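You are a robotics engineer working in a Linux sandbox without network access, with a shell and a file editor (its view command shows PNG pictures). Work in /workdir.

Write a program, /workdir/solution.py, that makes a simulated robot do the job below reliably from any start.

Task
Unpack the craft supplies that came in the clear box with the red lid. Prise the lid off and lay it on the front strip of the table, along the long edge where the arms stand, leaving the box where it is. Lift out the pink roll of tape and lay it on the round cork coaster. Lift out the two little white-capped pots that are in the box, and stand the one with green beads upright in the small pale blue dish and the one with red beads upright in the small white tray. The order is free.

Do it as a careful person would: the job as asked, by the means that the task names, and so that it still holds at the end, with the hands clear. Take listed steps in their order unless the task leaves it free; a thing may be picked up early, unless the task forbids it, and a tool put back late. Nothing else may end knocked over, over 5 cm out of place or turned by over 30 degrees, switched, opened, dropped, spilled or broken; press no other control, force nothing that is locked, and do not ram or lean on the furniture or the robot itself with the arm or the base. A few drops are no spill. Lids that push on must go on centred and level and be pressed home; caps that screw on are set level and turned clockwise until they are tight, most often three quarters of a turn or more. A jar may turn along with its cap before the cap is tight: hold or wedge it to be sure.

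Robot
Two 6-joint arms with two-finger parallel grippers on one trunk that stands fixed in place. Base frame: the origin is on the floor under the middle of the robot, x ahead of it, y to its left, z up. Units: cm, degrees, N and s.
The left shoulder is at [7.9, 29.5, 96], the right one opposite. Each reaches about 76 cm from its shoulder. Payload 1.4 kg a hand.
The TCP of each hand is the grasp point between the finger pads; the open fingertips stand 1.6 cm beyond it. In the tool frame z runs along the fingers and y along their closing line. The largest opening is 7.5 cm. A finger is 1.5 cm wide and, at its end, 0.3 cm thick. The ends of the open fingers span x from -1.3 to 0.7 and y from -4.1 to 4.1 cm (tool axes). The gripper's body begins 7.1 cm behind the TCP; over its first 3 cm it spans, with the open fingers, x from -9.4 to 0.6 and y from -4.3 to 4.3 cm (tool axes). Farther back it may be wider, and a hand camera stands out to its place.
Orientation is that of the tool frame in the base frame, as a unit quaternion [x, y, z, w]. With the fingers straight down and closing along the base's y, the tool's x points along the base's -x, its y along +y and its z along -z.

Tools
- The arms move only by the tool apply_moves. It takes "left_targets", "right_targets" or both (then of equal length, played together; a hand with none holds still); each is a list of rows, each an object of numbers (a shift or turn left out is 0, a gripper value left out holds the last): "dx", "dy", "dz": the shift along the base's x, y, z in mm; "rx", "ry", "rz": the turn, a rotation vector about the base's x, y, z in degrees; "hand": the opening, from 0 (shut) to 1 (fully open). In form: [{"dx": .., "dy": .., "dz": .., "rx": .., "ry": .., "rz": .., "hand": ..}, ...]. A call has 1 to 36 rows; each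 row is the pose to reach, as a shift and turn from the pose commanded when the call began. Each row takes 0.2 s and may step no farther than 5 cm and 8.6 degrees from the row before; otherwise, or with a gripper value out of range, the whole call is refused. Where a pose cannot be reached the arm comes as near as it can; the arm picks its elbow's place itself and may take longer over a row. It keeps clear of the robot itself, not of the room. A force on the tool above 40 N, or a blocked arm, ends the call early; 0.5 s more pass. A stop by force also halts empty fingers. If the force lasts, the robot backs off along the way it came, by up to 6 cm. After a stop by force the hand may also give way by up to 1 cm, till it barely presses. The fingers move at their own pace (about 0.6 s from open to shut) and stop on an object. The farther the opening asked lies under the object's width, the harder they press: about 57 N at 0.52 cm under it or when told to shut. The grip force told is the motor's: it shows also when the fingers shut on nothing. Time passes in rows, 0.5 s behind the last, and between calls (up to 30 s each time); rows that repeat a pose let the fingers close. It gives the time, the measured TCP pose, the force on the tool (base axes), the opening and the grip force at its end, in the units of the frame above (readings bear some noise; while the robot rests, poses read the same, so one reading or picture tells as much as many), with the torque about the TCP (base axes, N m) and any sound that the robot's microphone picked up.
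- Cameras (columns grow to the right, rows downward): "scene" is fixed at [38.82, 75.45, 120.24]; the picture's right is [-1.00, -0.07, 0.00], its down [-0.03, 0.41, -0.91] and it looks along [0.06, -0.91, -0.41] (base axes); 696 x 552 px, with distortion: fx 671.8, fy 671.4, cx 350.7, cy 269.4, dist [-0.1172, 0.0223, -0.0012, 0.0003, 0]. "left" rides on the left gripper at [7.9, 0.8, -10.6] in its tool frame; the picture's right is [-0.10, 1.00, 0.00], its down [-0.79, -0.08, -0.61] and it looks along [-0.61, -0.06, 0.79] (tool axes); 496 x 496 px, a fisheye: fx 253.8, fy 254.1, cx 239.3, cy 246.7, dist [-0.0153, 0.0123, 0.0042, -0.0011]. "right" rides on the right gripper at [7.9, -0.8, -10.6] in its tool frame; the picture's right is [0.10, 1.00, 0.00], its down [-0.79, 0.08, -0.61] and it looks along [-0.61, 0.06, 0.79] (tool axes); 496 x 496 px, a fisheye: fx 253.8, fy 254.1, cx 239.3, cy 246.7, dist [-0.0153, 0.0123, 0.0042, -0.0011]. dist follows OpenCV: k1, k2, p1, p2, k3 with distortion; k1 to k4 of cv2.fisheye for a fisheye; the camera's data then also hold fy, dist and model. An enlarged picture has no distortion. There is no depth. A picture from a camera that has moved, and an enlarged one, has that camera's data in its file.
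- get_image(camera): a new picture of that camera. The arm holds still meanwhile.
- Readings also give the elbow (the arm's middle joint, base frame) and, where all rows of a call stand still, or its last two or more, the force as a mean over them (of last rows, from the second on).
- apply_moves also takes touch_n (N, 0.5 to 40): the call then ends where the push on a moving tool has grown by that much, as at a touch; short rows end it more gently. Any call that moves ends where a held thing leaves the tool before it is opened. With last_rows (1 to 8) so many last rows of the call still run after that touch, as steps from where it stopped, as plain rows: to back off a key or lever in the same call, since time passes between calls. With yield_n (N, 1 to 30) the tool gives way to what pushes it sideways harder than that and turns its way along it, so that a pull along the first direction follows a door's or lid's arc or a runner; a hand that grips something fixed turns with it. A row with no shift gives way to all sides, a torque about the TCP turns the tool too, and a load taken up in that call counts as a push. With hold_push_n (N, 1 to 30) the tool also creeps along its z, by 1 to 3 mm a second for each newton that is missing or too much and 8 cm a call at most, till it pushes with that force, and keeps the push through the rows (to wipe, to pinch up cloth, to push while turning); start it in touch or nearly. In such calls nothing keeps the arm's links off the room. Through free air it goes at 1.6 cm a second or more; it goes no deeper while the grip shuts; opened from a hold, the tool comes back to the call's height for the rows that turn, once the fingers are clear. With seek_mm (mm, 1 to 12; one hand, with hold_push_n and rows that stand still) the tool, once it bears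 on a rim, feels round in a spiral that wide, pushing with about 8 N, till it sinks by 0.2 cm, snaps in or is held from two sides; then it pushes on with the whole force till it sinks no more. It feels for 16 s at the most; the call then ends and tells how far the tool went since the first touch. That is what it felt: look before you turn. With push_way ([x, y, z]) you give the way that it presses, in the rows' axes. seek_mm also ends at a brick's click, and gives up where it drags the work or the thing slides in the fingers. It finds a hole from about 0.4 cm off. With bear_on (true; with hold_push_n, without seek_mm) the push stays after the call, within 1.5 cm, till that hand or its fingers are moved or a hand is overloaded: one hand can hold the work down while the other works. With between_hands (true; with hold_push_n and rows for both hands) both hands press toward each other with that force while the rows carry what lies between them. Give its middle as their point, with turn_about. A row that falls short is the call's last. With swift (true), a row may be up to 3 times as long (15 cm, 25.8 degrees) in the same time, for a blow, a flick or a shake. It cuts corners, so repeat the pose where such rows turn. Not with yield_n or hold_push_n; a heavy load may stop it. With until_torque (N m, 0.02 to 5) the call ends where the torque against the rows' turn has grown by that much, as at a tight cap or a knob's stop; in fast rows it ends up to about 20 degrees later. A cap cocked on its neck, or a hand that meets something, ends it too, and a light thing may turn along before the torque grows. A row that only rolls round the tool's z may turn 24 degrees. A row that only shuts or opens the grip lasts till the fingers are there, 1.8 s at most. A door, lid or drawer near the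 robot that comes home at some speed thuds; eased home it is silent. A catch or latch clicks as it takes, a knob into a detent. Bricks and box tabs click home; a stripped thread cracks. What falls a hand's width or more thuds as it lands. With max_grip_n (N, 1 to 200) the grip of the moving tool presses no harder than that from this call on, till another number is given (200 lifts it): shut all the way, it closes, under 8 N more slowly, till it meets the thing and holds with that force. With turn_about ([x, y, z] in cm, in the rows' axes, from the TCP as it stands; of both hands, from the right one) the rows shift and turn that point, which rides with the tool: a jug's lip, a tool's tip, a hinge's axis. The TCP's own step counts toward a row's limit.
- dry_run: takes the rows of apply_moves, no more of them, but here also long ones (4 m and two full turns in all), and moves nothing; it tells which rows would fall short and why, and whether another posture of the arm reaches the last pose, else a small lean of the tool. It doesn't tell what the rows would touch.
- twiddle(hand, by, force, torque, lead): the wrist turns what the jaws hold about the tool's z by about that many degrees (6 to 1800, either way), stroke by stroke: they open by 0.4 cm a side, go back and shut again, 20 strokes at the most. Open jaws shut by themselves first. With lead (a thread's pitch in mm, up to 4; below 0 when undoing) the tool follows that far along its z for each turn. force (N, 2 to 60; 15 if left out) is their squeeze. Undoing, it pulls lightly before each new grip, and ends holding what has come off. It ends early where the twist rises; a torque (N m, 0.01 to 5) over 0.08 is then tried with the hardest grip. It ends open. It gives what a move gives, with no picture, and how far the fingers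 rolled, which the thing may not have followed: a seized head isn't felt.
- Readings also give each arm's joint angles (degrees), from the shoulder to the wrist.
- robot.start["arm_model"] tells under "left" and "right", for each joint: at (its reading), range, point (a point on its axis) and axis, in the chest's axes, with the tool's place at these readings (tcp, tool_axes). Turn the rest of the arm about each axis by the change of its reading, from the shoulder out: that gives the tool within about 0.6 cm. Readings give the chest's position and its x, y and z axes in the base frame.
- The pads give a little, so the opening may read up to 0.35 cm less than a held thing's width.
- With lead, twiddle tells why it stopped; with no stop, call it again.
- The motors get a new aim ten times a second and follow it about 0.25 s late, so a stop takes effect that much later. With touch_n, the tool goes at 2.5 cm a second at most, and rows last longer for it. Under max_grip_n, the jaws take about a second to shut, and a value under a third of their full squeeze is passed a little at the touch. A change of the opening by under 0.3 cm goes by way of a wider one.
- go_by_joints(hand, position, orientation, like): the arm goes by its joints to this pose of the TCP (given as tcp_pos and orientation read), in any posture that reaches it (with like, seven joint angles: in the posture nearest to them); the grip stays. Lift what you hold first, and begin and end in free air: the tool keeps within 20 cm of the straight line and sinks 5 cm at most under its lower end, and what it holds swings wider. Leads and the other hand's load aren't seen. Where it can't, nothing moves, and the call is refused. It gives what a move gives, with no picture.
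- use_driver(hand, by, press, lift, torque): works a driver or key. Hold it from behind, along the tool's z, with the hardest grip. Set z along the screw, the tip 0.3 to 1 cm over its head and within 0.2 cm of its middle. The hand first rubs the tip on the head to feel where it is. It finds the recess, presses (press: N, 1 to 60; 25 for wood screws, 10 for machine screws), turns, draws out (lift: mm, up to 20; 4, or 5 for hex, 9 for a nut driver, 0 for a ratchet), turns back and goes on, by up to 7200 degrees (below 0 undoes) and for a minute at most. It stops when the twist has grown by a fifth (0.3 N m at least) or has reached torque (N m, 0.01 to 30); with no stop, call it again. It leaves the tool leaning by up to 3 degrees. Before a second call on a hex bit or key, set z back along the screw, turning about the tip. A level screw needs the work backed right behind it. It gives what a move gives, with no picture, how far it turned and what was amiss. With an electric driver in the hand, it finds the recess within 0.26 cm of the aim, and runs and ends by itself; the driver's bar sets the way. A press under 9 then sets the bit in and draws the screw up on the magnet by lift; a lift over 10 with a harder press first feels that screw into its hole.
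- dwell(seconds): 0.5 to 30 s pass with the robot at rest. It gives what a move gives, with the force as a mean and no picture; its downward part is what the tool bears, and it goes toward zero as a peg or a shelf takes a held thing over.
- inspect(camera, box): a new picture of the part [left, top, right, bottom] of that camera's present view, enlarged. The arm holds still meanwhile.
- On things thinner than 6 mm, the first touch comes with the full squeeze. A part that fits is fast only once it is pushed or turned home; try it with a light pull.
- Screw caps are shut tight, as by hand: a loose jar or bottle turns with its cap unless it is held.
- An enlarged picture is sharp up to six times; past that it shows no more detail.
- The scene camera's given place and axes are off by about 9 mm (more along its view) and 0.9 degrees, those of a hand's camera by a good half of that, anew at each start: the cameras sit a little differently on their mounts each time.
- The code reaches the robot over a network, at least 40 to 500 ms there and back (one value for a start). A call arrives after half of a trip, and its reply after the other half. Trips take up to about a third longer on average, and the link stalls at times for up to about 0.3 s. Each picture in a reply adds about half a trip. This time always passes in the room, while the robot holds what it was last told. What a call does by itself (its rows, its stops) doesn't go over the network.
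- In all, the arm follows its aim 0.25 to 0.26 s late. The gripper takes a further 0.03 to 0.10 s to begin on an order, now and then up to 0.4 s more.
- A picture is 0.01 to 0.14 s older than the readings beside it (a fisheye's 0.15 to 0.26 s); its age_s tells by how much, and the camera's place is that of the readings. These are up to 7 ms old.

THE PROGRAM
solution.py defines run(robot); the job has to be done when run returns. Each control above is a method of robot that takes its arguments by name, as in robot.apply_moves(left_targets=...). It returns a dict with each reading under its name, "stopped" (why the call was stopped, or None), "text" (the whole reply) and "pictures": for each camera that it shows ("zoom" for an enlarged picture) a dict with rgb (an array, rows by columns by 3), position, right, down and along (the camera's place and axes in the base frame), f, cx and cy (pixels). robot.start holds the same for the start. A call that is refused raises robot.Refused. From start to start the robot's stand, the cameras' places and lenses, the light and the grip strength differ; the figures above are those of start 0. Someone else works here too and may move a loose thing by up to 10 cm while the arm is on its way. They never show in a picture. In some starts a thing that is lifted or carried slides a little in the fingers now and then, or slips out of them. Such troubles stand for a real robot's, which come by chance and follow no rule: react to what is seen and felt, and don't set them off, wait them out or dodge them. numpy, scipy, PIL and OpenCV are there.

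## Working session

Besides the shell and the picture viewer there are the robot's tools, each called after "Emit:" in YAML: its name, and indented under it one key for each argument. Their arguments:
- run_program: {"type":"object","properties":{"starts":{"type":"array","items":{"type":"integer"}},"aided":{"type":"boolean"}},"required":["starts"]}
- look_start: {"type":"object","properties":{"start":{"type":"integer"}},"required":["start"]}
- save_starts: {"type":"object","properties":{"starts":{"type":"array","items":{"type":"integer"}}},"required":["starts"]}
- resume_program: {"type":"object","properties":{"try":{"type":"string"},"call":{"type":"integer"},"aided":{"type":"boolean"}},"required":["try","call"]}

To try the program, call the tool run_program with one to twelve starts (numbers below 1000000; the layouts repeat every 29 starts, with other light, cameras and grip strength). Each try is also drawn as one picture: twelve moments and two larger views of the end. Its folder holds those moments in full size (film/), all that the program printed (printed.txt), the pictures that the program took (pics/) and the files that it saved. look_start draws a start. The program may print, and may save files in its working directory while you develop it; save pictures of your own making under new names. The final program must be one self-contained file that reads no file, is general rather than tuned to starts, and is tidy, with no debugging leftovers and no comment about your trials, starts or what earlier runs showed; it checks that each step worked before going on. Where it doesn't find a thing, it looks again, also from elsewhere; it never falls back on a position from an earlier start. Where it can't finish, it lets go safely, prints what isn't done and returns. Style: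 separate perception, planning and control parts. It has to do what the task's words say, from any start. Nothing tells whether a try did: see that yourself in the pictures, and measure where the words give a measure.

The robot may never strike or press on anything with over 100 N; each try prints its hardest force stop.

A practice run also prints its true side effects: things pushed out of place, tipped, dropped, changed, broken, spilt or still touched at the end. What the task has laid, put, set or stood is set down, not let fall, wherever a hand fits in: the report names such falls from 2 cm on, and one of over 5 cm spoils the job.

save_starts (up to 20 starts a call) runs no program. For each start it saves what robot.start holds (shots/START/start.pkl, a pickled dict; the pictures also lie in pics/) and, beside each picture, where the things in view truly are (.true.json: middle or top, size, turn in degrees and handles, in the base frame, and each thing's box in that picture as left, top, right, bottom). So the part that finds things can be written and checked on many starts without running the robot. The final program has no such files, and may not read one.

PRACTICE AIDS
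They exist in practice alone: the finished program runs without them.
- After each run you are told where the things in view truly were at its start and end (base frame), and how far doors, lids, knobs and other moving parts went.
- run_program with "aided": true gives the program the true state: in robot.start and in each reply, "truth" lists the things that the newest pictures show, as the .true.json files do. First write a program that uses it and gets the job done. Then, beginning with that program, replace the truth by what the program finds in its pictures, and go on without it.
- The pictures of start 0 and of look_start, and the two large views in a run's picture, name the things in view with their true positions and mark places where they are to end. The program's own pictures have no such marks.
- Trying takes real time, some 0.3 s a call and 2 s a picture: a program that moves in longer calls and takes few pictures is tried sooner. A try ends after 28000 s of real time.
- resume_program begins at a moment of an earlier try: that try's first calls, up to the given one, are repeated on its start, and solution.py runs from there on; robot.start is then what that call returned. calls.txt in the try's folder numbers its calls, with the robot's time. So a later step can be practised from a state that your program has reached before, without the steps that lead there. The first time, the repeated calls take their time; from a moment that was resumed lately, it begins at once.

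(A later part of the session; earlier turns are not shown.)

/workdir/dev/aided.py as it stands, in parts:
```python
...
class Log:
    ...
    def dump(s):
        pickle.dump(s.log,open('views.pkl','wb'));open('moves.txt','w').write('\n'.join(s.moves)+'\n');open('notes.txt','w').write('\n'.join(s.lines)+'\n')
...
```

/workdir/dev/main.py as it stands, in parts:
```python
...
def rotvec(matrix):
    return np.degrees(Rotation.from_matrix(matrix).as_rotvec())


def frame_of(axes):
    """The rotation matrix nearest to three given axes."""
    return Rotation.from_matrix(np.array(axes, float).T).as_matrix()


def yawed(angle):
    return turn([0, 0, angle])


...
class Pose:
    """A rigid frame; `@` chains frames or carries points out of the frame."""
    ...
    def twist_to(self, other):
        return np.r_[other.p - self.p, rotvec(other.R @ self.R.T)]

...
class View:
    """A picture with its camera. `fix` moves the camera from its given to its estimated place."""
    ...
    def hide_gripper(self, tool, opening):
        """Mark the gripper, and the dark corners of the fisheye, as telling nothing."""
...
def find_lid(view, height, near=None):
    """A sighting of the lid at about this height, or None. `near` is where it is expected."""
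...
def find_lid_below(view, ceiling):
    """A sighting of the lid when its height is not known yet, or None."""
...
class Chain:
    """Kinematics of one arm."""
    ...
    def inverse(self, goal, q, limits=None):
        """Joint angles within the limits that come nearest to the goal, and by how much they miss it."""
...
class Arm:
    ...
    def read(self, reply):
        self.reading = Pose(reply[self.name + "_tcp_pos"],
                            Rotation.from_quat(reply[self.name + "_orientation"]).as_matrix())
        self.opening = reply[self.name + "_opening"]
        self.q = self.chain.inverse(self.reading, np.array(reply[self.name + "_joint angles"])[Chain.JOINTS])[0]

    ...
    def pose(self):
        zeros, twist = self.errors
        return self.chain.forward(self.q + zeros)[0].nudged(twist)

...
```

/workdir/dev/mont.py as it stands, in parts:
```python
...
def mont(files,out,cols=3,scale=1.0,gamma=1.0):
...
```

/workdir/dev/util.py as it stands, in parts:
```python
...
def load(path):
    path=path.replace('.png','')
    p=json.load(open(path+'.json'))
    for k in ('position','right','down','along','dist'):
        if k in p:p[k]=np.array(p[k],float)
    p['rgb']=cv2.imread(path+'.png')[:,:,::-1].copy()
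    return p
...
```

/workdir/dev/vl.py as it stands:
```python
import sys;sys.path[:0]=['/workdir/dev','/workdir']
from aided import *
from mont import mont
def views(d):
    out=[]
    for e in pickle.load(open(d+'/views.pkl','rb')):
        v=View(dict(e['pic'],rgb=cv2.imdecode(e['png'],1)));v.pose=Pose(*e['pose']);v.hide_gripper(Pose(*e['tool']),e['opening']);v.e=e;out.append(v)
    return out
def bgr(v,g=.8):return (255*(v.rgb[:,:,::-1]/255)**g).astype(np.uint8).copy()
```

View /tmp/m.png

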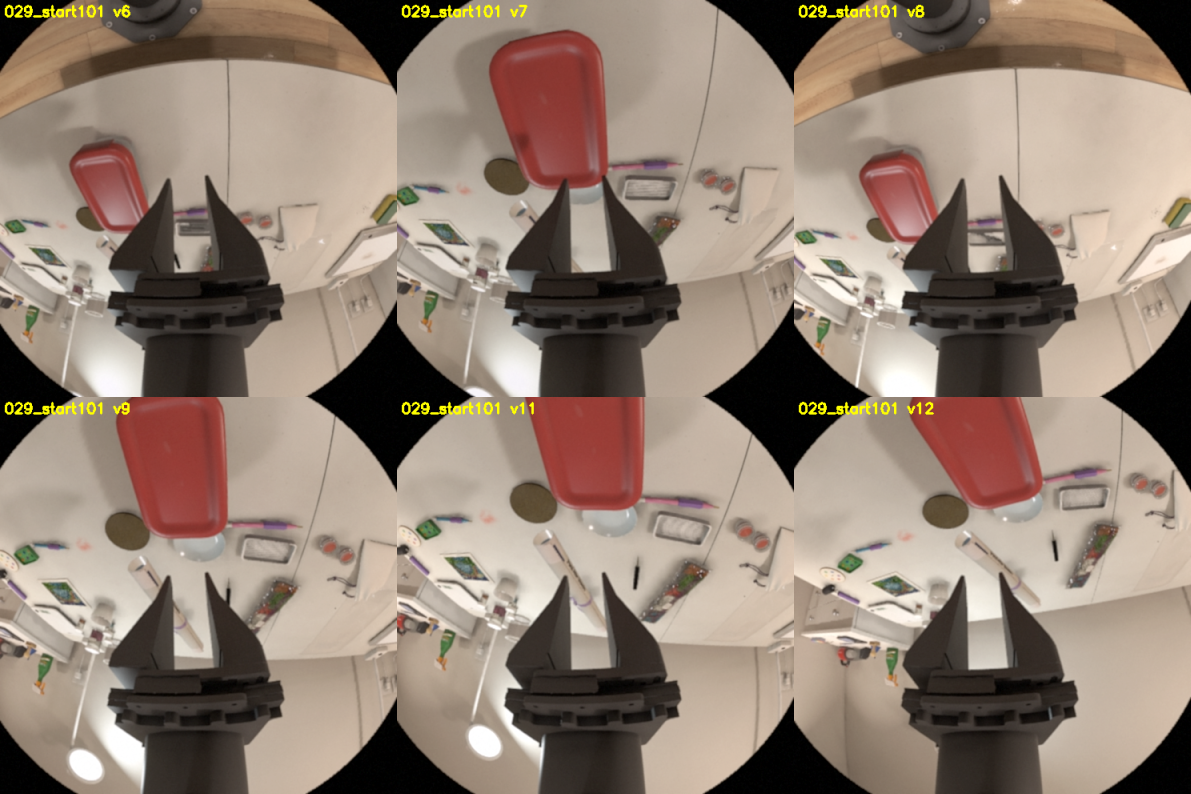

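```bash
cd /workdir && sed -n 1,32p runs/029_start101/moves.txt | cut -c1-200; sed -n 25,50p runs/029_start101/calls.txt | cut -c1-160
```

```text
  5s MOVE l goal [46.7 13.8 89.9] off [-0.04 -0.09  0.07] [ 0.  0. -0.] cmd-read [0.1 0.2 -0.3] q [ 1. 58. 69. 62. 10. -6.] sag [-0.1 0.0 0.0 -0.1 -0.1 -0.1] 
  5s MOVE r goal [46.0 -8.5 89.9] off [-0.08  0.09 -0.09] [-0.  0. -0.] cmd-read [-0.1 -0.2 -0.4] q [  6.  44. 100.  -2.  11.  37.] sag [-0.1 0.1 -0.4 0.8 -0.2 -0.5] 
  9s MOVE l goal [46.5 11.7 85.4] off [0.1  0.09 0.02] [-0.  0.  0.] cmd-read [-0.4 -0.1 -0.7] q [ 4. 57. 84. 25. 11. 18.] sag [0.0 0.1 -0.2 0.5 -0.1 -0.6] 
  9s MOVE r goal [46.2 -6.7 85.4] off [ 0.1  -0.04  0.19] [ 0. -0. -0.] cmd-read [-0.0 0.1 -0.4] q [  8.  51. 100. -12.  11.  41.] sag [-0.0 0.2 -0.3 0.7 -0.2 -0.6] 
 13s MOVE l goal [46.5 10.2 83.4] off [-0.06  0.12  0.05] [-0. -0. -0.] cmd-read [-0.3 -0.2 -0.8] q [ 6. 58. 88. 10. 12. 27.] sag [0.1 0.1 0.1 -0.4 0.0 0.2] 
 13s MOVE r goal [46.3 -5.2 83.4] off [ 0.1  -0.07 -0.  ] [ 0.  0. -0.] cmd-read [-0.4 0.1 -0.7] q [ 10.  54. 101. -22.  13.  46.] sag [0.0 0.2 -0.3 1.0 -0.2 -0.8] 
 18s MOVE l goal [46.4 9.3 80.7] off [ 0.06  0.08 -0.03] [-0.  0.  0.] cmd-read [0.3 -0.1 0.3] q [ 7. 62. 90. -3. 13. 35.] sag [0.1 0.1 0.1 -0.4 0.2 0.2] 
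 18s MOVE r goal [46.3 -4.3 80.7] off [ 0.04 -0.08 -0.02] [-0. -0. -0.] cmd-read [-0.3 -0.1 -0.2] q [ 11.  59.  99. -28.  13.  48.] sag [-0.0 0.2 -0.1 -0.2 -0.2 0.2] 
 20s MOVE l goal [46.4 8.2 80.7] off [-0.11  0.11 -0.16] [0. 0. 0.] cmd-read [0.1 -0.3 0.2] q [ 9. 62. 92. -9. 14. 40.] sag [0.1 0.1 0.1 -0.4 0.2 0.2] 
 20s MOVE r goal [46.3 -3.2 80.7] off [-0.02  0.02 -0.02] [-0.  0.  0.] cmd-read [0.1 0.1 -0.4] q [ 13.  60.  99. -30.  15.  51.] sag [-0.0 0.2 -0.1 -0.2 -0.2 0.2] 
 22s MOVE l goal [46.4 8.0 81.3] off [-0.05  0.12 -0.29] [0. 1. 0.] cmd-read [0.3 -0.4 0.9] q [ 9. 62. 91. -9. 14. 40.] sag [0.1 0.1 0.1 -0.4 0.2 0.2] 
 22s MOVE r goal [46.3 -3.0 81.3] off [-0.16 -0.09 -0.44] [-0.  1.  0.] cmd-read [0.1 0.2 0.7] q [ 13.  59.  99. -31.  14.  52.] sag [-0.0 0.2 -0.1 -0.2 -0.2 0.2] 
 36s MOVE l goal [46.4 8.7 81.5] off [-0.26  0.14 -0.31] [0. 1. 0.] cmd-read [0.3 -0.1 0.6] q [13. 54. 78. 38. 44. 17.] sag [0.1 0.0 -0.3 -0.4 0.1 0.1] 
 36s MOVE r goal [46.3 -3.7 81.5] off [-0.2  -0.07 -0.37] [-0.  1. -0.] cmd-read [0.1 -0.0 0.7] q [17. 50. 86. 25. 42. 24.] sag [-0.0 -0.0 -0.2 -0.2 -0.2 0.2] 
 38s MOVE l goal [46.4 12.0 90.4] off [ 0.12 -0.01 -0.19] [ 0. -0.  0.] cmd-read [0.3 0.1 0.8] q [10. 47. 68. 60. 47. 12.] sag [0.1 -0.1 -0.4 -0.1 0.1 -0.0] 
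 38s MOVE r goal [46.3 -7.0 90.4] off [ 0.05  0.1  -0.18] [ 0. -0. -0.] cmd-read [0.3 -0.2 0.9] q [14. 41. 78. 46. 45. 19.] sag [-0.0 -0.0 -0.5 0.4 -0.1 -0.0] 
 42s MOVE r goal [28.0 -33.0 95.9] off [ 0.1  -0.    0.26] [-0. -0.  0.] cmd-read [-0.4 -0.2 0.1] q [ -8.  -2. 110.  70.  88.  -9.] sag [-0.1 0.0 -0.2 0.2 -0.1 0.0] 
 44s MOVE l goal [37.2 15.5 91.3] off [0.14 0.08 0.14] [-0. -1. -0.] cmd-read [-0.2 -0.1 0.3] q [24. 26. 87. 66. 93. 23.] sag [0.2 0.1 -0.5 0.1 0.1 0.3] 
 49s MOVE l goal [46.3 6.8 86.9] off [-0.35  0.17 -0.16] [ 0.  0. -0.] cmd-read [0.2 -0.4 -0.1] q [29. 68. 25. 88. 94. 27.] sag [0.1 -0.4 0.2 -0.7 0.1 0.3] 
 52s MOVE l goal [46.1 6.7 85.8] off [ 0.35 -0.25  0.74] [-1. -2.  0.] cmd-read [-0.1 -0.0 -0.2] q [29. 65. 28. 85. 94. 28.] sag [0.1 0.7 -0.8 0.3 0.1 0.3] 
 54s MOVE l goal [37.3 15.5 91.4] off [-0.04  0.   -0.75] [0. 1. 0.] cmd-read [0.2 -0.1 0.8] q [24. 28. 84. 69. 93. 22.] sag [0.2 0.4 -1.3 0.8 0.1 0.2] 
 59s MOVE l goal [47.5 6.6 87.0] off [-0.77  0.2  -0.91] [-3. -5.  1.] cmd-read [0.5 -0.5 0.7] q [28. 70. 21. 88. 91. 26.] sag [0.1 -0.4 -1.1 -0.1 0.2 0.1] 
 64s MOVE l goal [38.3 15.2 91.4] off [ 0.63 -0.18  0.89] [-1. -3.  0.] cmd-read [-0.0 0.2 0.1] q [24. 28. 82. 68. 94. 22.] sag [0.1 0.7 -1.5 1.0 0.1 0.1] 
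 68s MOVE l goal [50.4 5.3 87.0] off [-0.83  0.27 -1.55] [-4. -8.  1.] cmd-read [0.7 -0.6 1.1] q [27. 71. 19. 82. 90. 26.] sag [-0.0 0.3 -2.6 0.9 0.0 -0.0] 
 72s MOVE l goal [49.6 1.1 92.2] off [ 0.56 -0.25  2.39] [-2. -3. -0.] cmd-read [-0.2 -0.0 -0.9] q [34. 52. 38. 65. 98. 15.] sag [0.1 1.5 -2.1 1.3 0.1 0.0] 
 77s MOVE l goal [37.6 15.7 91.4] off [ 0.23 -0.19 -0.09] [ 0.  1. -0.] cmd-read [-0.2 0.1 0.3] q [23. 27. 85. 67. 93. 22.] sag [-0.0 0.6 -0.9 0.5 0.1 0.1] 
 81s MOVE l goal [46.7 7.0 87.0] off [-0.37  0.35 -0.79] [0. 0. 0.] cmd-read [0.3 -0.3 0.3] q [28. 68. 26. 87. 94. 26.] sag [0.0 0.0 -1.1 0.1 -0.1 -0.0] 
 86s MOVE l goal [37.6 15.6 91.4] off [ 0.28 -0.16 -0.09] [-0. -1. -0.] cmd-read [0.1 -0.0 0.7] q [23. 27. 84. 68. 93. 22.] sag [-0.0 0.1 -1.3 0.9 -0.0 0.1] 
 90s MOVE l goal [48.2 6.3 87.0] off [-0.46  0.21 -0.38] [-4. -7.  1.] cmd-read [0.2 -0.4 0.4] q [27. 70. 18. 88. 90. 26.] sag [0.0 -0.5 -0.6 -0.1 0.1 0.0] 
 94s MOVE l goal [47.6 2.1 92.3] off [ 0.13 -0.02  0.8 ] [-1. -1.  0.] cmd-read [0.1 -0.2 0.3] q [34. 58. 28. 78. 97. 16.] sag [0.0 0.9 -2.4 1.0 0.0 -0.1] 
102s MOVE l goal [61.0 6.2 91.9] off [0.14 0.   0.05] [ 0. -0. -0.] cmd-read [0.2 0.2 -0.4] q [ 26.  56.  44.  40. 101.   9.] sag [0.1 0.4 -1.5 0.5 0.0 0.1] 
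108s MOVE l goal [28.0 33.0 95.9] off [0.36 0.22 0.36] [ 0. -1.  0.] cmd-read [-0.2 -0.0 0.2] q [ -3.   3. 106.  75.  91.  -5.] sag [0.3 0.4 -0.9 0.4 -0.0 0.3] 
25 41.5 s apply_moves
26 44.4 s apply_moves
27 46.0 s dwell
28 46.1 s get_image
29 48.8 s apply_moves
30 50.4 s dwell
31 50.5 s get_image
32 52.1 s apply_moves
33 54.5 s apply_moves
34 56.1 s dwell
35 56.2 s get_image
36 59.1 s apply_moves
37 60.7 s dwell
38 60.8 s get_image
39 63.5 s apply_moves
40 65.2 s dwell
41 65.3 s get_image
42 68.2 s apply_moves
43 69.9 s dwell
44 70.0 s get_image
45 72.3 s apply_moves
46 73.9 s dwell
47 74.0 s get_image
48 77.0 s apply_moves
49 78.6 s dwell
50 78.7 s get_image
```

```bash
cd /workdir && cat dev/truecam.py; cat dev/det.py; python - <<'E'
import pickle
s=pickle.load(open('shots/0/start.pkl','rb'))
print(s['arm_model']['left'])
E
```

```text
from det import *
import os
def truecam(v):
    """true camera pose from true things: returns pose, covariance (twist at the TCP), names"""
    tr=v.e['truth'];T=Pose(*v.e['tool']);cam=T.inv()@Pose(*v.e['pose']);T=Pose(*v.e['read']);v.pose=T@cam
    ts={n:tr.get(NAMES[n]) for n in ('coaster','dish','tray','tape','green','red')}
    lid=tr.get('lid');on=lid['centre'][2]>79 and apart(lid['centre'],tr['food box']['centre'])<2
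    true={n:Pose([*t['centre'][:2],t['foot_top_z'][0]],yawed(t['yaw'])) for n,t in ts.items() if t and t['foot_top_z'][0]<74.7 and t['tilt']<2 and not(on and n in PLACES)}
    if T.p[2]<81:return None
    col=table_colour(v,np.array(tr['food box']['centre']),74);P0=np.diag(np.array([2,2,2,5,5,5.])**2)
    for it in range(3):
        g=[]
        if on and lid['centre'][2]<80.2 and lid['tilt']<1:
            X=Pose(lid['centre'],yawed(lid['yaw']));X.p[2]+=.03;s=find_lid(v,X.p[2],X)
            if s:g.append(('lid',s,X))
        for n,X in true.items():
            if n in POTS and not it:continue
            ps=candidates(v,SHAPES[n],X.p,1.2 if it==2 else 2.2 if n in POTS else 4.5,X.yaw+np.array([-6,0,6]))[:2]
            s=next(sightings_of(v,SHAPES[n],ps,col,SHAPES[n].least),None)
            if s and s.shown.mean()>.7:g.append((n,s,X))
        if not g:return None
        H=np.linalg.inv(P0);b=np.zeros(6);eq=[]
        for n,s,X in g:
            R,c=s.equations();t=s.pose.twist_to(Pose(X.p,yawed(s.pose.yaw+wrap(X.yaw-s.pose.yaw,180)*s.oblong)))
            Ad=np.eye(6);Ad[:3,3:]=np.radians(np.cross(X.p-T.p,np.eye(3)))
            W=np.array([.04,.04,.04,.2,.2,.4 if s.oblong else 100]);N=np.linalg.inv(np.eye(6)+(R*W**2)@R.T)
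            A=-R@Ad;m=R@t+c;H+=A.T@N@A;b-=A.T@N@m;eq.append((A,m,N))
        x=np.linalg.solve(H,b);T=T.nudged(x);v.pose=T@cam
    return T,np.linalg.inv(H),{n:round(float((A@x+m)@N@(A@x+m)),1) for (n,_,_),(A,m,N) in zip(g,eq)}
def one(d):
    if os.path.exists(d+'/true.pkl'):return
    out=[]
    for k,v in enumerate(views(d)[:70]):
        r=truecam(v)
        if r:out.append(dict(k=k,arm=v.e['cam'],true=(r[0].p,r[0].R),cov=r[1],read=v.e['read'],est=v.e['tool'],how=r[2],opening=v.e['opening']))
    pickle.dump(out,open(d+'/true.pkl','wb'))
if __name__=='__main__':
    from multiprocessing import Pool
    Pool(2).map(one,sys.argv[1:],1)
import sys;sys.path.insert(0,'/workdir/dev')
from vl import *
import time,json
cv2.setNumThreads(1)
NAMES['box']='food box'
def one(d):
    out=[]
    for k,v in enumerate(views(d)):
        if k<10: continue
        col=table_colour(v,v.e['box'][0],v.e['table'])
        for n,sh in SHAPES.items():
            t=v.e['truth'].get(NAMES[n])
            if not t or t['tilt']>5: continue
            foot=np.r_[t['centre'][:2],t['foot_top_z'][0]-74+v.e['table']]
            if foot[2]-v.e['table']>1 or v.e['tool'][0][2]-v.e['table']<7: continue
            vis=v.shows(sh.outline(v,Pose(foot,yawed(t['yaw'])))[0]).mean();el=-unit(foot+sh.top*UP-v.eye)[2]
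            main.DEBUG.clear();t0=time.time()
            ss=list(sightings_of(v,sh,foot,12,range(0,180,6),col))
            out.append((d,k,n,vis,el,[(x[1].p-foot,x[1].yaw,x[2],x[3],redness(v,x[1]) if sh is POT else 0) for x in main.DEBUG],foot,t['yaw'],time.time()-t0))
    return out
if __name__=='__main__':
    from multiprocessing import Pool
    out=sum(Pool(2).map(one,['runs/019_start0','runs/019_start1']+['runs/020_start%d'%k for k in (3,4,6,8)]),[])
    pickle.dump(out,open('/tmp/det.pkl','wb'))
{'at': [15.78, 12.59, 0.0, 90.08, 77.16, 90.34, 15.7], 'range': [[-148.0, 173.0], [-88.0, 118.0], [0.0, 0.0], [2.0, 175.0], [-88.0, 88.0], [2.0, 178.0], [-118.0, 118.0]], 'point': [[6.0, 30.0, -4.09], [7.92, 29.45, 0.0], [7.92, 29.45, 0.0], [13.46, 27.89, 25.77], [37.73, 21.03, 26.25], [41.55, 19.95, 18.86], [37.77, 21.04, 15.32]], 'axis': [[0.0, 0.0, -1.0], [0.272, 0.9623, 0.0], [0.0, 0.0, 0.0], [0.272, 0.9623, 0.0], [0.272, 0.9623, 0.0], [0.9623, -0.272, 0.003], [-0.0045, -0.0049, 1.0]], 'slides': [False, False, False, False, False, False, False], 'tcp': [33.43, 21.12, 2.2], 'tool_axes': [[-1.0, 0.0013, -0.0045], [0.0013, 1.0, 0.005], [0.0045, 0.0049, -1.0]]}
```

```bash
cd /workdir && cat > /tmp/a.py <<'E'
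import sys;sys.path.insert(0,'/workdir/dev')
from det import *
vs=views('runs/029_start101')
for k in (6,7,8,9,10,11,12,13,14,16):
    v=vs[k];rd=Pose(*v.e['read']);tl=Pose(*v.e['tool'])
    lid=v.e['truth']['lid'];X=Pose(lid['centre'],yawed(lid['yaw']))
    s=find_lid(v,80,X) or find_lid_below(v,96)
    print(k,'read',rd.p,'read->est',rd.twist_to(tl),'age',v.e['pic'].get('age_s'),'true',X.p,lid['tilt'])
    if s:
        T=X@s.pose.inv()@tl
        print('    lid seen',s.pose.p,rotvec(s.pose.R),'read->true',rd.twist_to(T))
E
python /tmp/a.py; ls runs/029_start101 runs/029_start101/pics | head -30
```

```text
6 read [37.35 15.06 91.49] read->est [-0.02  0.4   0.03 -2.95 -3.47  1.21] age 0.186 true [46.5  1.7 80.1] 0
    lid seen [46.92  2.43 79.16] [-1.4   0.87 -0.85] read->true [-0.82 -0.78  1.13 -1.53 -4.38  1.99]
7 read [46.94  6.37 85.57] read->est [-0.75  0.43  0.11 -3.34 -3.43  1.14] age 0.204 true [46.5  1.7 80.1] 0
    lid seen [43.65  4.2  77.25] [ 3.08  6.44 -1.  ] read->true [ 1.1  -1.58  3.03 -6.45 -9.86  2.05]
8 read [37.26 15.4  91.27] read->est [-0.23  0.26 -0.56 -3.44 -4.19  1.6 ] age 0.185 true [46.5  1.7 80.1] 0
    lid seen [47.6   2.05 79.45] [-2.87 -0.23 -0.6 ] read->true [-1.42 -0.78  0.8  -0.54 -4.02  2.11]
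9 read [48.03  6.08 86.5 ] read->est [-0.87  0.45 -0.38 -3.6  -3.93  1.42] age 0.206 true [46.5  1.7 80.1] 0
    lid seen [40.77  5.45 74.82] [ 5.34 10.54 -0.69] read->true [  2.68  -2.13   5.73  -9.04 -14.42   1.97]
10 read [38.8  14.92 92.43] read->est [-0.22  0.29 -0.09 -3.42 -4.2   1.48] age 0.201 true [46.5  1.7 80.1] 0
    lid seen [50.36  0.86 82.58] [-4.74 -4.01 -0.99] read->true [-3.57  0.04 -0.63  1.4  -0.27  2.42]
11 read [50.62  4.82 86.49] read->est [-0.58  0.49 -0.62 -1.74 -1.85  0.95] age 0.209 true [46.5  1.7 80.1] 0
12 read [50.55  0.71 94.46] read->est [-0.62  0.28 -0.1  -2.59 -1.77  0.58] age 0.194 true [46.5  1.7 80.1] 0
    lid seen [46.76  2.83 79.38] [ 1.67  1.33 -0.79] read->true [-1.2  -0.37  0.74 -4.25 -3.11  1.37]
13 read [37.97 15.26 91.48] read->est [-0.11  0.3  -0.21 -2.36 -3.    1.24] age 0.188 true [46.5  1.7 80.1] 0
    lid seen [46.8   2.55 78.76] [-0.92  1.39 -0.7 ] read->true [-0.86 -0.86  1.12 -1.44 -4.41  1.88]
14 read [47.2   6.79 86.08] read->est [-0.63  0.41 -0.19 -3.14 -3.49  1.33] age 0.196 true [46.5  1.7 80.1] 0
    lid seen [44.12  3.96 77.21] [ 3.37  5.85 -0.8 ] read->true [ 0.81 -1.31  2.69 -6.55 -9.32  2.07]
16 read [48.61  5.97 86.94] read->est [-0.77  0.5  -0.65 -2.87 -3.42  1.16] age 0.202 true [46.5  1.7 80.1] 0
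    lid seen [40.59  5.72 74.48] [ 6.31 11.44 -0.92] read->true [  2.65  -2.06   6.01  -9.27 -14.82   1.97]
runs/029_start101:
calls.txt
film
film.png
moves.txt
notes.txt
pics
printed.txt
solution.py
views.pkl

runs/029_start101/pics:
000_left.json
000_left.png
000_right.json
000_right.png
000_scene.json
000_scene.png
004_left.json
004_left.png
005_right.json
005_right.png
009_left.json
009_left.png
010_right.json
010_right.png
013_left.json
013_left.png
014_right.json
014_right.png
```

```bash
cd /workdir && cat > solution.py <<'E'
import sys;sys.path.insert(0,'/workdir/dev')
from aided import *
def run(robot):
    out=[]
    for k in range(10):
        r=robot.get_image(camera='left');p=r['pictures']['left']
        v=View(p);tool=Pose(r['left_tcp_pos'],Rotation.from_quat(r['left_orientation']).as_matrix()) if 'left_tcp_pos' in r else None
        out.append(r)
        print(r.get('time'),r.get('left_tcp_pos'),r.get('left_joint angles'),p.get('age_s'),np.round(p['position'],1))
        if k>2: robot.dwell(seconds=0.5)
    pickle.dump(out,open('out.pkl','wb'))
E
```

```text
(no output)
```

Emit:
resume_program:
  try: "runs/029_start101"
  call: 36

```text
start 101: the program ran to its end; ended at 69 s after 17 calls; force stops 0; side effects: none; picture: runs/030_start101/film.png
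truly, at the start (base frame, cm): food box middle [46.0, 2.0, 77.0], turned 0.0 degrees; roll of washi tape middle [41.5, 2.0, 75.1], turned -90.0 degrees; round cork coaster middle [58.0, -10.0, 74.2], turned -90.0 degrees; pot of green drills middle [46.2, 2.0, 76.6], turned -90.0 degrees; small glazed dish middle [60.2, 2.2, 74.8], turned -90.0 degrees; pot of red drills middle [50.8, 2.0, 76.6], turned -90.0 degrees; white drill tray middle [62.0, 13.5, 74.5], turned -96.0 degrees; lid middle [46.0, 2.0, 79.9], turned 0.0 degrees; pink drill pen middle [57.0, 12.5, 74.6], turned -87.0 degrees; multi-placer of the pink drill pen middle [57.3, 6.5, 74.4], turned -87.0 degrees; lid of the clear wax pot middle [59.8, 24.0, 75.4], turned -90.0 degrees; piece of pink wax middle [59.8, 24.0, 74.8], turned -40.0 degrees; clear wax pot middle [59.8, 24.0, 74.7], turned -90.0 degrees; blue drill pen middle [58.5, -30.0, 74.6], turned -102.0 degrees; lid of the clear wax pot middle [61.5, 28.5, 75.4], turned -90.0 degrees; piece of pink wax middle [61.5, 28.5, 74.8], turned -65.0 degrees
truly, at the end (base frame, cm): food box middle [46.4, 1.8, 77.0], turned 0.0 degrees; roll of washi tape middle [41.9, 1.8, 75.1], turned -90.0 degrees; round cork coaster middle [58.0, -10.0, 74.2], turned -90.0 degrees; pot of green drills middle [46.7, 1.8, 76.6], turned -90.0 degrees; small glazed dish middle [60.2, 2.2, 74.8], turned -90.0 degrees; pot of red drills middle [51.3, 1.8, 76.6], turned -90.0 degrees; white drill tray middle [62.0, 13.5, 74.5], turned -96.0 degrees; lid middle [46.5, 1.7, 80.1], turned 0.0 degrees; multi-placer of the pink drill pen middle [57.3, 6.5, 74.4], turned -87.0 degrees; pink drill pen middle [57.0, 12.5, 74.6], turned -87.0 degrees; lid of the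 clear wax pot middle [59.8, 24.0, 75.4], turned -90.0 degrees; piece of pink wax middle [59.8, 24.0, 74.8], turned -40.0 degrees; clear wax pot middle [59.8, 24.0, 74.7], turned -90.0 degrees; lid of the clear wax pot middle [61.5, 28.5, 75.4], turned -90.0 degrees; piece of pink wax middle [61.5, 28.5, 74.8], turned -65.0 degrees; clear wax pot middle [61.5, 28.5, 74.7], turned -90.0 degrees
truly, parts that move: upper arm of the tweezers turns from 0 (shut) to 3 (open) degrees: -0 at the start, -0 to -0 on the way, -0 at the end
None None None 0.187 [39.6  7.2 96.8]
None None None 0.21 [39.6  7.2 96.4]
None None None 0.203 [39.6  7.2 96.5]
None None None 0.196 [39.6  7.2 96.6]
None None None 0.199 [39.8  7.1 96.9]
None None None 0.212 [39.8  7.1 96.8]
None None None 0.205 [39.8  7.2 96.8]
None None None 0.184 [39.8  7.2 96.8]
None None None 0.21 [39.8  7.2 96.8]
None None None 0.2 [39.8  7.2 96.8]
```

```bash
cd /workdir && cat > /tmp/a.py <<'E'
import sys;sys.path.insert(0,'/workdir/dev')
from det import *
out=pickle.load(open('runs/030_start101/out.pkl','rb'))
X=Pose([46.5,1.7,80.1]);ims=[]
for r in out:
    p=r['pictures']['left'];v=View(p)
    s=find_lid(v,80,X) or find_lid_below(v,96)
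    print(v.pose.p,rotvec(v.pose.R),'lid',(s.pose.p,rotvec(s.pose.R)) if s else None)
    ims.append(bgr(v))
print(out[0]['text'])
mont(ims,'/tmp/m.png',5,.5)
E
python /tmp/a.py; cat runs/030_start101/calls.txt | tail -18
```

```text
[39.62  7.25 96.84] [111.    96.95  34.64] lid (array([42.86,  4.67, 75.89]), array([ 6.38, 10.54, -2.26]))
[39.63  7.25 96.42] [111.52  97.27  34.44] lid (array([42.43,  4.92, 75.5 ]), array([ 6.79, 11.44, -2.15]))
[39.62  7.25 96.47] [111.48  97.24  34.46] lid (array([42.25,  5.01, 75.78]), array([ 6.98, 11.73, -2.17]))
[39.65  7.25 96.61] [111.21  97.05  34.56] lid (array([42.08,  5.13, 75.69]), array([ 7.13, 12.1 , -2.16]))
[39.81  7.14 96.86] [109.97  96.28  35.02] lid None
[39.82  7.13 96.85] [109.91  96.23  35.04] lid (array([45.91,  2.89, 78.02]), array([ 5.42,  7.22, -2.22]))
[39.78  7.16 96.78] [110.19  96.41  34.93] lid (array([48.15,  1.47, 79.81]), array([ 1.93,  1.  , -1.74]))
[39.77  7.16 96.79] [110.19  96.4   34.92] lid (array([48.14,  1.47, 79.82]), array([ 1.96,  0.99, -1.73]))
[39.77  7.16 96.79] [110.19  96.4   34.92] lid (array([48.41,  1.46, 79.81]), array([ 2.62,  3.1 , -2.17]))
[39.76  7.16 96.8 ] [110.2   96.39  34.92] lid (array([48.15,  1.48, 79.82]), array([ 1.95,  0.95, -1.73]))
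taken
36 59.1 s apply_moves
37 59.2 s get_image
38 59.4 s get_image
39 59.6 s get_image
40 59.7 s get_image
41 60.9 s dwell
42 61.0 s get_image
43 62.2 s dwell
44 62.3 s get_image
45 63.4 s dwell
46 63.5 s get_image
47 64.7 s dwell
48 64.8 s get_image
49 66.0 s dwell
50 66.1 s get_image
51 67.2 s dwell
52 67.4 s get_image
53 68.5 s dwell
```

```bash
cd /workdir && cat > solution.py <<'E'
import sys;sys.path.insert(0,'/workdir/dev')
from aided import *
def run(robot):
    out=[]
    print(robot.start['text'])
    for k in range(6):
        out.append(robot.get_image(camera='scene'))
        out.append(robot.get_image(camera='left'))
        r=robot.dwell(seconds=0.5)
        print(r['time'],r['left_tcp_pos'],r['left_joint angles'],r['left_elbow'],r['left_ft_force'],r['left_torque'])
    pickle.dump(out,open('out.pkl','wb'))
E
```

```text
(no output)
```

Emit:
resume_program:
  try: "runs/029_start101"
  call: 36

```text
start 101: the program ran to its end; ended at 68 s after 18 calls; force stops 0; side effects: none; picture: runs/031_start101/film.png
truly, at the start (base frame, cm): food box middle [46.0, 2.0, 77.0], turned 0.0 degrees; roll of washi tape middle [41.5, 2.0, 75.1], turned -90.0 degrees; round cork coaster middle [58.0, -10.0, 74.2], turned -90.0 degrees; pot of green drills middle [46.2, 2.0, 76.6], turned -90.0 degrees; small glazed dish middle [60.2, 2.2, 74.8], turned -90.0 degrees; pot of red drills middle [50.8, 2.0, 76.6], turned -90.0 degrees; white drill tray middle [62.0, 13.5, 74.5], turned -96.0 degrees; lid middle [46.0, 2.0, 79.9], turned 0.0 degrees; pink drill pen middle [57.0, 12.5, 74.6], turned -87.0 degrees; multi-placer of the pink drill pen middle [57.3, 6.5, 74.4], turned -87.0 degrees; lid of the clear wax pot middle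 [59.8, 24.0, 75.4], turned -90.0 degrees; piece of pink wax middle [59.8, 24.0, 74.8], turned -40.0 degrees; clear wax pot middle [59.8, 24.0, 74.7], turned -90.0 degrees; blue drill pen middle [58.5, -30.0, 74.6], turned -102.0 degrees; lid of the clear wax pot middle [61.5, 28.5, 75.4], turned -90.0 degrees; piece of pink wax middle [61.5, 28.5, 74.8], turned -65.0 degrees
truly, at the end (base frame, cm): food box middle [46.4, 1.8, 77.0], turned 0.0 degrees; roll of washi tape middle [41.9, 1.8, 75.1], turned -90.0 degrees; round cork coaster middle [58.0, -10.0, 74.2], turned -90.0 degrees; pot of green drills middle [46.7, 1.8, 76.6], turned -90.0 degrees; small glazed dish middle [60.2, 2.2, 74.8], turned -90.0 degrees; pot of red drills middle [51.3, 1.8, 76.6], turned -90.0 degrees; white drill tray middle [62.0, 13.5, 74.5], turned -96.0 degrees; lid middle [46.5, 1.7, 80.1], turned 0.0 degrees; multi-placer of the pink drill pen middle [57.3, 6.5, 74.4], turned -87.0 degrees; pink drill pen middle [57.0, 12.5, 74.6], turned -87.0 degrees; lid of the clear wax pot middle [59.8, 24.0, 75.4], turned -90.0 degrees; piece of pink wax middle [59.8, 24.0, 74.8], turned -40.0 degrees; clear wax pot middle [59.8, 24.0, 74.7], turned -90.0 degrees; lid of the clear wax pot middle [61.5, 28.5, 75.4], turned -90.0 degrees; piece of pink wax middle [61.5, 28.5, 74.8], turned -65.0 degrees; clear wax pot middle [61.5, 28.5, 74.7], turned -90.0 degrees
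truly, parts that move: upper arm of the tweezers turns from 0 (shut) to 3 (open) degrees: -0 at the start, -0 to -0 on the way, -0 at the end
time: 59.1
left_tcp_pos: [47.61, 6.31, 86.6]
left_orientation: [0.017, 1.0, 0.003, 0.01]
left_ft_force: [1.0, 0.7, -0.8]
left_torque: [0.07, 0.04, 0.02]
left_opening: 2.52
left_grip_force: 0.0
left_joint angles: [27.7, 71.8, 0.0, 17.2, 90.2, 90.8, 25.7]
left_elbow: [29.99, 17.42, 104.31]
right_tcp_pos: [28.11, -33.19, 96.34]
right_orientation: [-0.008, 1.0, 0.013, 0.018]
right_ft_force: [3.3, 1.0, 0.8]
right_torque: [0.01, -0.05, -0.04]
right_opening: 4.59
right_grip_force: 0.1
right_joint angles: [-7.8, -2.7, 0.0, 110.7, 70.2, 88.2, -8.7]
right_elbow: [6.83, -30.1, 122.39]
left joints allow a turn about the tool's z of: [0.0, -90.0]
chest position: [-0.02, -0.01, 96.0]
chest axes: [[1.0, 0.0, 0.0], [0.0, 1.0, 0.0], [0.0, 0.0, 1.0]]
60.6 [47.99, 6.11, 86.5] [27.7, 72.0, 0.0, 16.8, 89.3, 90.8, 25.7] [30.0, 17.4, 104.2] [4.0, -0.9, -2.6] [0.03, 0.06, -0.03]
62.0 [48.05, 6.06, 86.48] [27.7, 72.0, 0.0, 16.8, 89.2, 90.8, 25.7] [30.0, 17.4, 104.2] [3.9, -1.9, -2.3] [0.08, 0.04, -0.05]
63.4 [47.97, 6.12, 86.33] [27.7, 72.0, 0.0, 17.2, 89.1, 90.8, 25.7] [30.0, 17.4, 104.2] [4.3, -1.4, -1.5] [0.06, 0.05, -0.05]
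64.9 [47.97, 6.12, 86.34] [27.7, 72.0, 0.0, 17.3, 89.1, 90.8, 25.8] [30.0, 17.4, 104.2] [3.2, -0.9, -1.7] [0.05, 0.03, -0.03]
66.3 [47.96, 6.11, 86.35] [27.7, 71.9, 0.0, 17.3, 89.1, 90.8, 25.8] [30.0, 17.4, 104.2] [4.8, -1.9, -1.7] [0.09, 0.05, -0.05]
67.7 [47.96, 6.11, 86.36] [27.7, 71.9, 0.0, 17.3, 89.1, 90.8, 25.8] [30.0, 17.4, 104.2] [3.9, -2.1, -2.4] [0.06, 0.07, -0.05]
```

```bash
cd /workdir && cat > /tmp/a.py <<'E'
import sys;sys.path.insert(0,'/workdir/dev')
from det import *
out=pickle.load(open('runs/031_start101/out.pkl','rb'))
ims=[cv2.resize(bgr(View(r['pictures']['scene']))[60:420,130:490],(496,496)) for r in out[0:8:2]]+[bgr(View(r['pictures']['left'])) for r in out[1:8:2]]
mont(ims,'/tmp/m.png',4,.7)
E
python /tmp/a.py
```

```text
(no output)
```

View /tmp/m.png

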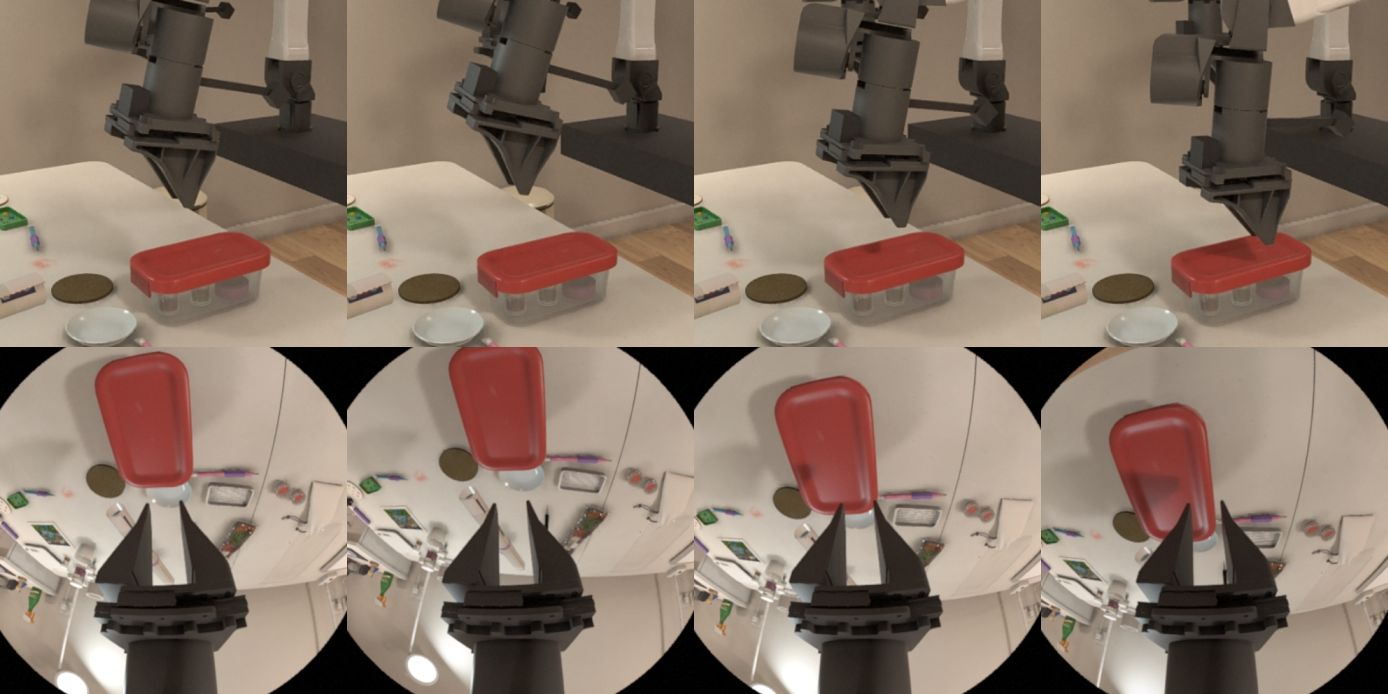

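```bash
cd /workdir && cat > /tmp/a.py <<'E'
import sys;sys.path.insert(0,'/workdir/dev')
from det import *
S=pickle.load(open('shots/0/start.pkl','rb'))
ch=Chain(S['arm_model']['left'],Pose(S['chest position'],frame_of(S['chest axes'])))
vs=views('runs/029_start101')
v=vs[6];true_cam_in_tool=Pose(*v.e['tool']).inv()@Pose(*v.e['pose'])
given=Pose(*v.e['read']).inv()@View(dict(v.e['pic'],rgb=v.rgb)).pose
X=Pose([46.5,1.7,80.12]);wide=np.array([[-180.]*6,[180.]*6]);wide[0,2]=0.5
def both(v,read):
    v.pose=read@true_cam_in_tool;v.hide_gripper(read,2.5)
    s=find_lid(v,80,X) or find_lid_below(v,96)
    if not s:return
    T=X@s.pose.inv()@read
    q=ch.inverse(read,ch.rest,wide)[0];qt,m=ch.inverse(T,q,wide)
    print('q',q.round(1),'true-q',(qt-q).round(1),'miss %.2f'%m,'twist',read.twist_to(T).round(1))
for k in range(0,17):
    if vs[k].e['cam']=='left':
        X=Pose([46,2,79.93]) if k<6 else Pose([46.5,1.7,80.12])
        print(k,end=' ');both(vs[k],Pose(*vs[k].e['read']))
for run,sl in (('030',slice(None)),('031',slice(1,None,2))):
    out=pickle.load(open('runs/%s_start101/out.pkl'%run,'rb'))[sl];print(run)
    for r in out:
        v=View(r['pictures']['left']);both(v,v.pose@given.inv())
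E
python /tmp/a.py;  cat runs/031_start101/calls.txt | tail -19|head -12
```

```text
0 q [ 0.8 58.4 69.  62.3 10.1 -5.8] true-q [-1.3 -2.5  4.2  1.1 -0.8 -6.1] miss 0.00 twist [-1.   1.   0.4 -1.  -3.3  0.5]
2 q [ 4.1 56.9 84.3 24.4 11.3 18.5] true-q [ -2.3  -1.5  -1.8  14.4   0.  -14.2] miss 0.00 twist [-0.8  1.9  1.2  0.3 -2.8 -0.4]
4 q [ 6.2 57.9 88.4 10.  12.3 27.3] true-q [-1.1 -2.   2.7  2.  -1.7 -5.7] miss 0.00 twist [-1.   1.   0.6 -1.4 -2.7 -0.5]
6 q [24.2 25.9 87.2 66.  93.2 22.7] true-q [ 1.7 -5.6  4.7 -3.4  0.7  3.7] miss 0.00 twist [-0.8 -0.8  1.2 -1.4 -4.3  2. ]
7 q [29.  69.7 23.9 87.4 94.  27.3] true-q [  0.6 -16.3  23.7 -18.8  -0.6   2.6] miss 0.00 twist [ 1.1 -1.6  3.  -6.4 -9.8  1.9]
8 q [23.8 28.2 84.9 68.9 93.3 22.5] true-q [ 2.3 -5.9  5.6 -3.5  1.3  4.1] miss 0.00 twist [-1.2 -0.9  1.  -0.6 -4.3  1.9]
9 10 q [23.7 28.1 81.7 68.7 93.5 22.2] true-q [ 2.7 -6.7 10.9 -3.4  1.6  4.9] miss 0.00 twist [-3.6  0.  -0.5  1.6 -0.3  2.2]
11 12 q [34.5 52.1 38.  65.7 97.9 15.3] true-q [  0.6 -10.4  18.1 -12.3  -0.6   2.6] miss 0.00 twist [-1.1 -0.3  0.7 -4.2 -3.1  1.4]
13 q [23.4 27.4 85.1 67.  92.8 21.9] true-q [ 1.8 -5.8  5.  -3.6  0.7  3.5] miss 0.00 twist [-0.9 -0.9  1.2 -1.4 -4.4  1.7]
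14 q [28.3 68.8 24.4 87.2 93.6 26.4] true-q [  0.4 -16.9  25.4 -19.5  -1.    2.4] miss 0.00 twist [ 0.8 -1.3  2.7 -6.4 -9.3  2. ]
15 q [23.5 27.2 84.4 68.6 92.9 21.9] true-q [ 2.5 -6.2  7.  -3.4  1.5  4.6] miss 0.00 twist [-1.9 -0.6  0.6  0.  -3.2  2.1]
16 030
q [27.7 72.8 15.9 90.6 90.8 25.7] true-q [  0.6 -15.4  19.2 -16.3  -0.3   2.6] miss 0.00 twist [  2.1  -2.    4.6  -6.5 -10.8   2. ]
q [27.7 73.3 16.1 90.5 90.8 25.7] true-q [  0.5 -16.4  19.9 -17.3  -0.4   2.6] miss 0.00 twist [  2.4  -2.1   5.1  -7.1 -11.9   2. ]
q [27.7 73.  16.5 90.3 90.8 25.7] true-q [  0.6 -15.3  18.2 -16.8  -0.3   2.6] miss 0.00 twist [  2.6  -2.2   4.9  -7.  -12.    1.9]
q [27.7 72.6 15.6 89.8 90.8 25.7] true-q [  0.1 -22.1  38.1 -25.4  -1.3   2.3] miss 0.00 twist [-0.1 -0.6  1.9 -5.8 -7.7  2.1]
q [27.7 72.3 16.5 89.5 90.8 25.7] true-q [  0.4 -20.7  39.7 -23.3  -0.7   2.5] miss 0.00 twist [-1.9  0.2 -0.1 -2.7 -3.4  2. ]
q [27.7 72.1 16.9 89.3 90.8 25.7] true-q [  0.4 -20.5  39.3 -23.   -0.7   2.5] miss 0.00 twist [-1.9  0.2 -0.1 -2.8 -3.4  2. ]
q [27.7 72.1 16.9 89.3 90.8 25.7] true-q [  0.4 -20.9  40.  -23.6  -0.8   2.5] miss 0.00 twist [-2.   0.2 -0.1 -2.9 -3.5  2. ]
q [27.7 71.9 17.3 89.1 90.8 25.7] true-q [  0.4 -20.6  39.6 -23.4  -0.8   2.4] miss 0.00 twist [-1.9  0.2 -0.1 -3.  -3.5  2. ]
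031
q [27.7 73.6 15.4 90.8 90.8 25.7] true-q [  0.5 -16.8  20.7 -17.7  -0.4   2.6] miss 0.00 twist [  2.4  -2.1   5.1  -7.1 -11.9   2. ]
q [27.7 72.1 16.7 89.3 90.8 25.7] true-q [  0.1 -21.5  36.9 -24.8  -1.3   2.3] miss 0.00 twist [-0.1 -0.6  1.9 -5.8 -7.7  2. ]
q [27.7 73.  15.1 90.2 90.8 25.7] true-q [  0.4 -21.5  41.2 -24.   -0.7   2.5] miss 0.00 twist [-2.   0.2 -0.1 -2.8 -3.4  2. ]
q [27.7 72.8 15.5 90.  90.8 25.7] true-q [  0.4 -21.3  40.9 -23.9  -0.8   2.4] miss 0.00 twist [-1.9  0.2 -0.1 -2.8 -3.4  2. ]
q [27.7 72.8 15.6 90.  90.8 25.7] true-q [  0.4 -21.6  41.5 -24.4  -0.8   2.4] miss 0.00 twist [-2.   0.2 -0.1 -3.  -3.5  2. ]
36 59.1 s apply_moves
37 59.2 s get_image
38 59.4 s get_image
39 60.6 s dwell
40 60.6 s get_image
41 60.8 s get_image
42 62.0 s dwell
43 62.1 s get_image
44 62.3 s get_image
45 63.4 s dwell
46 63.5 s get_image
47 63.7 s get_image
```

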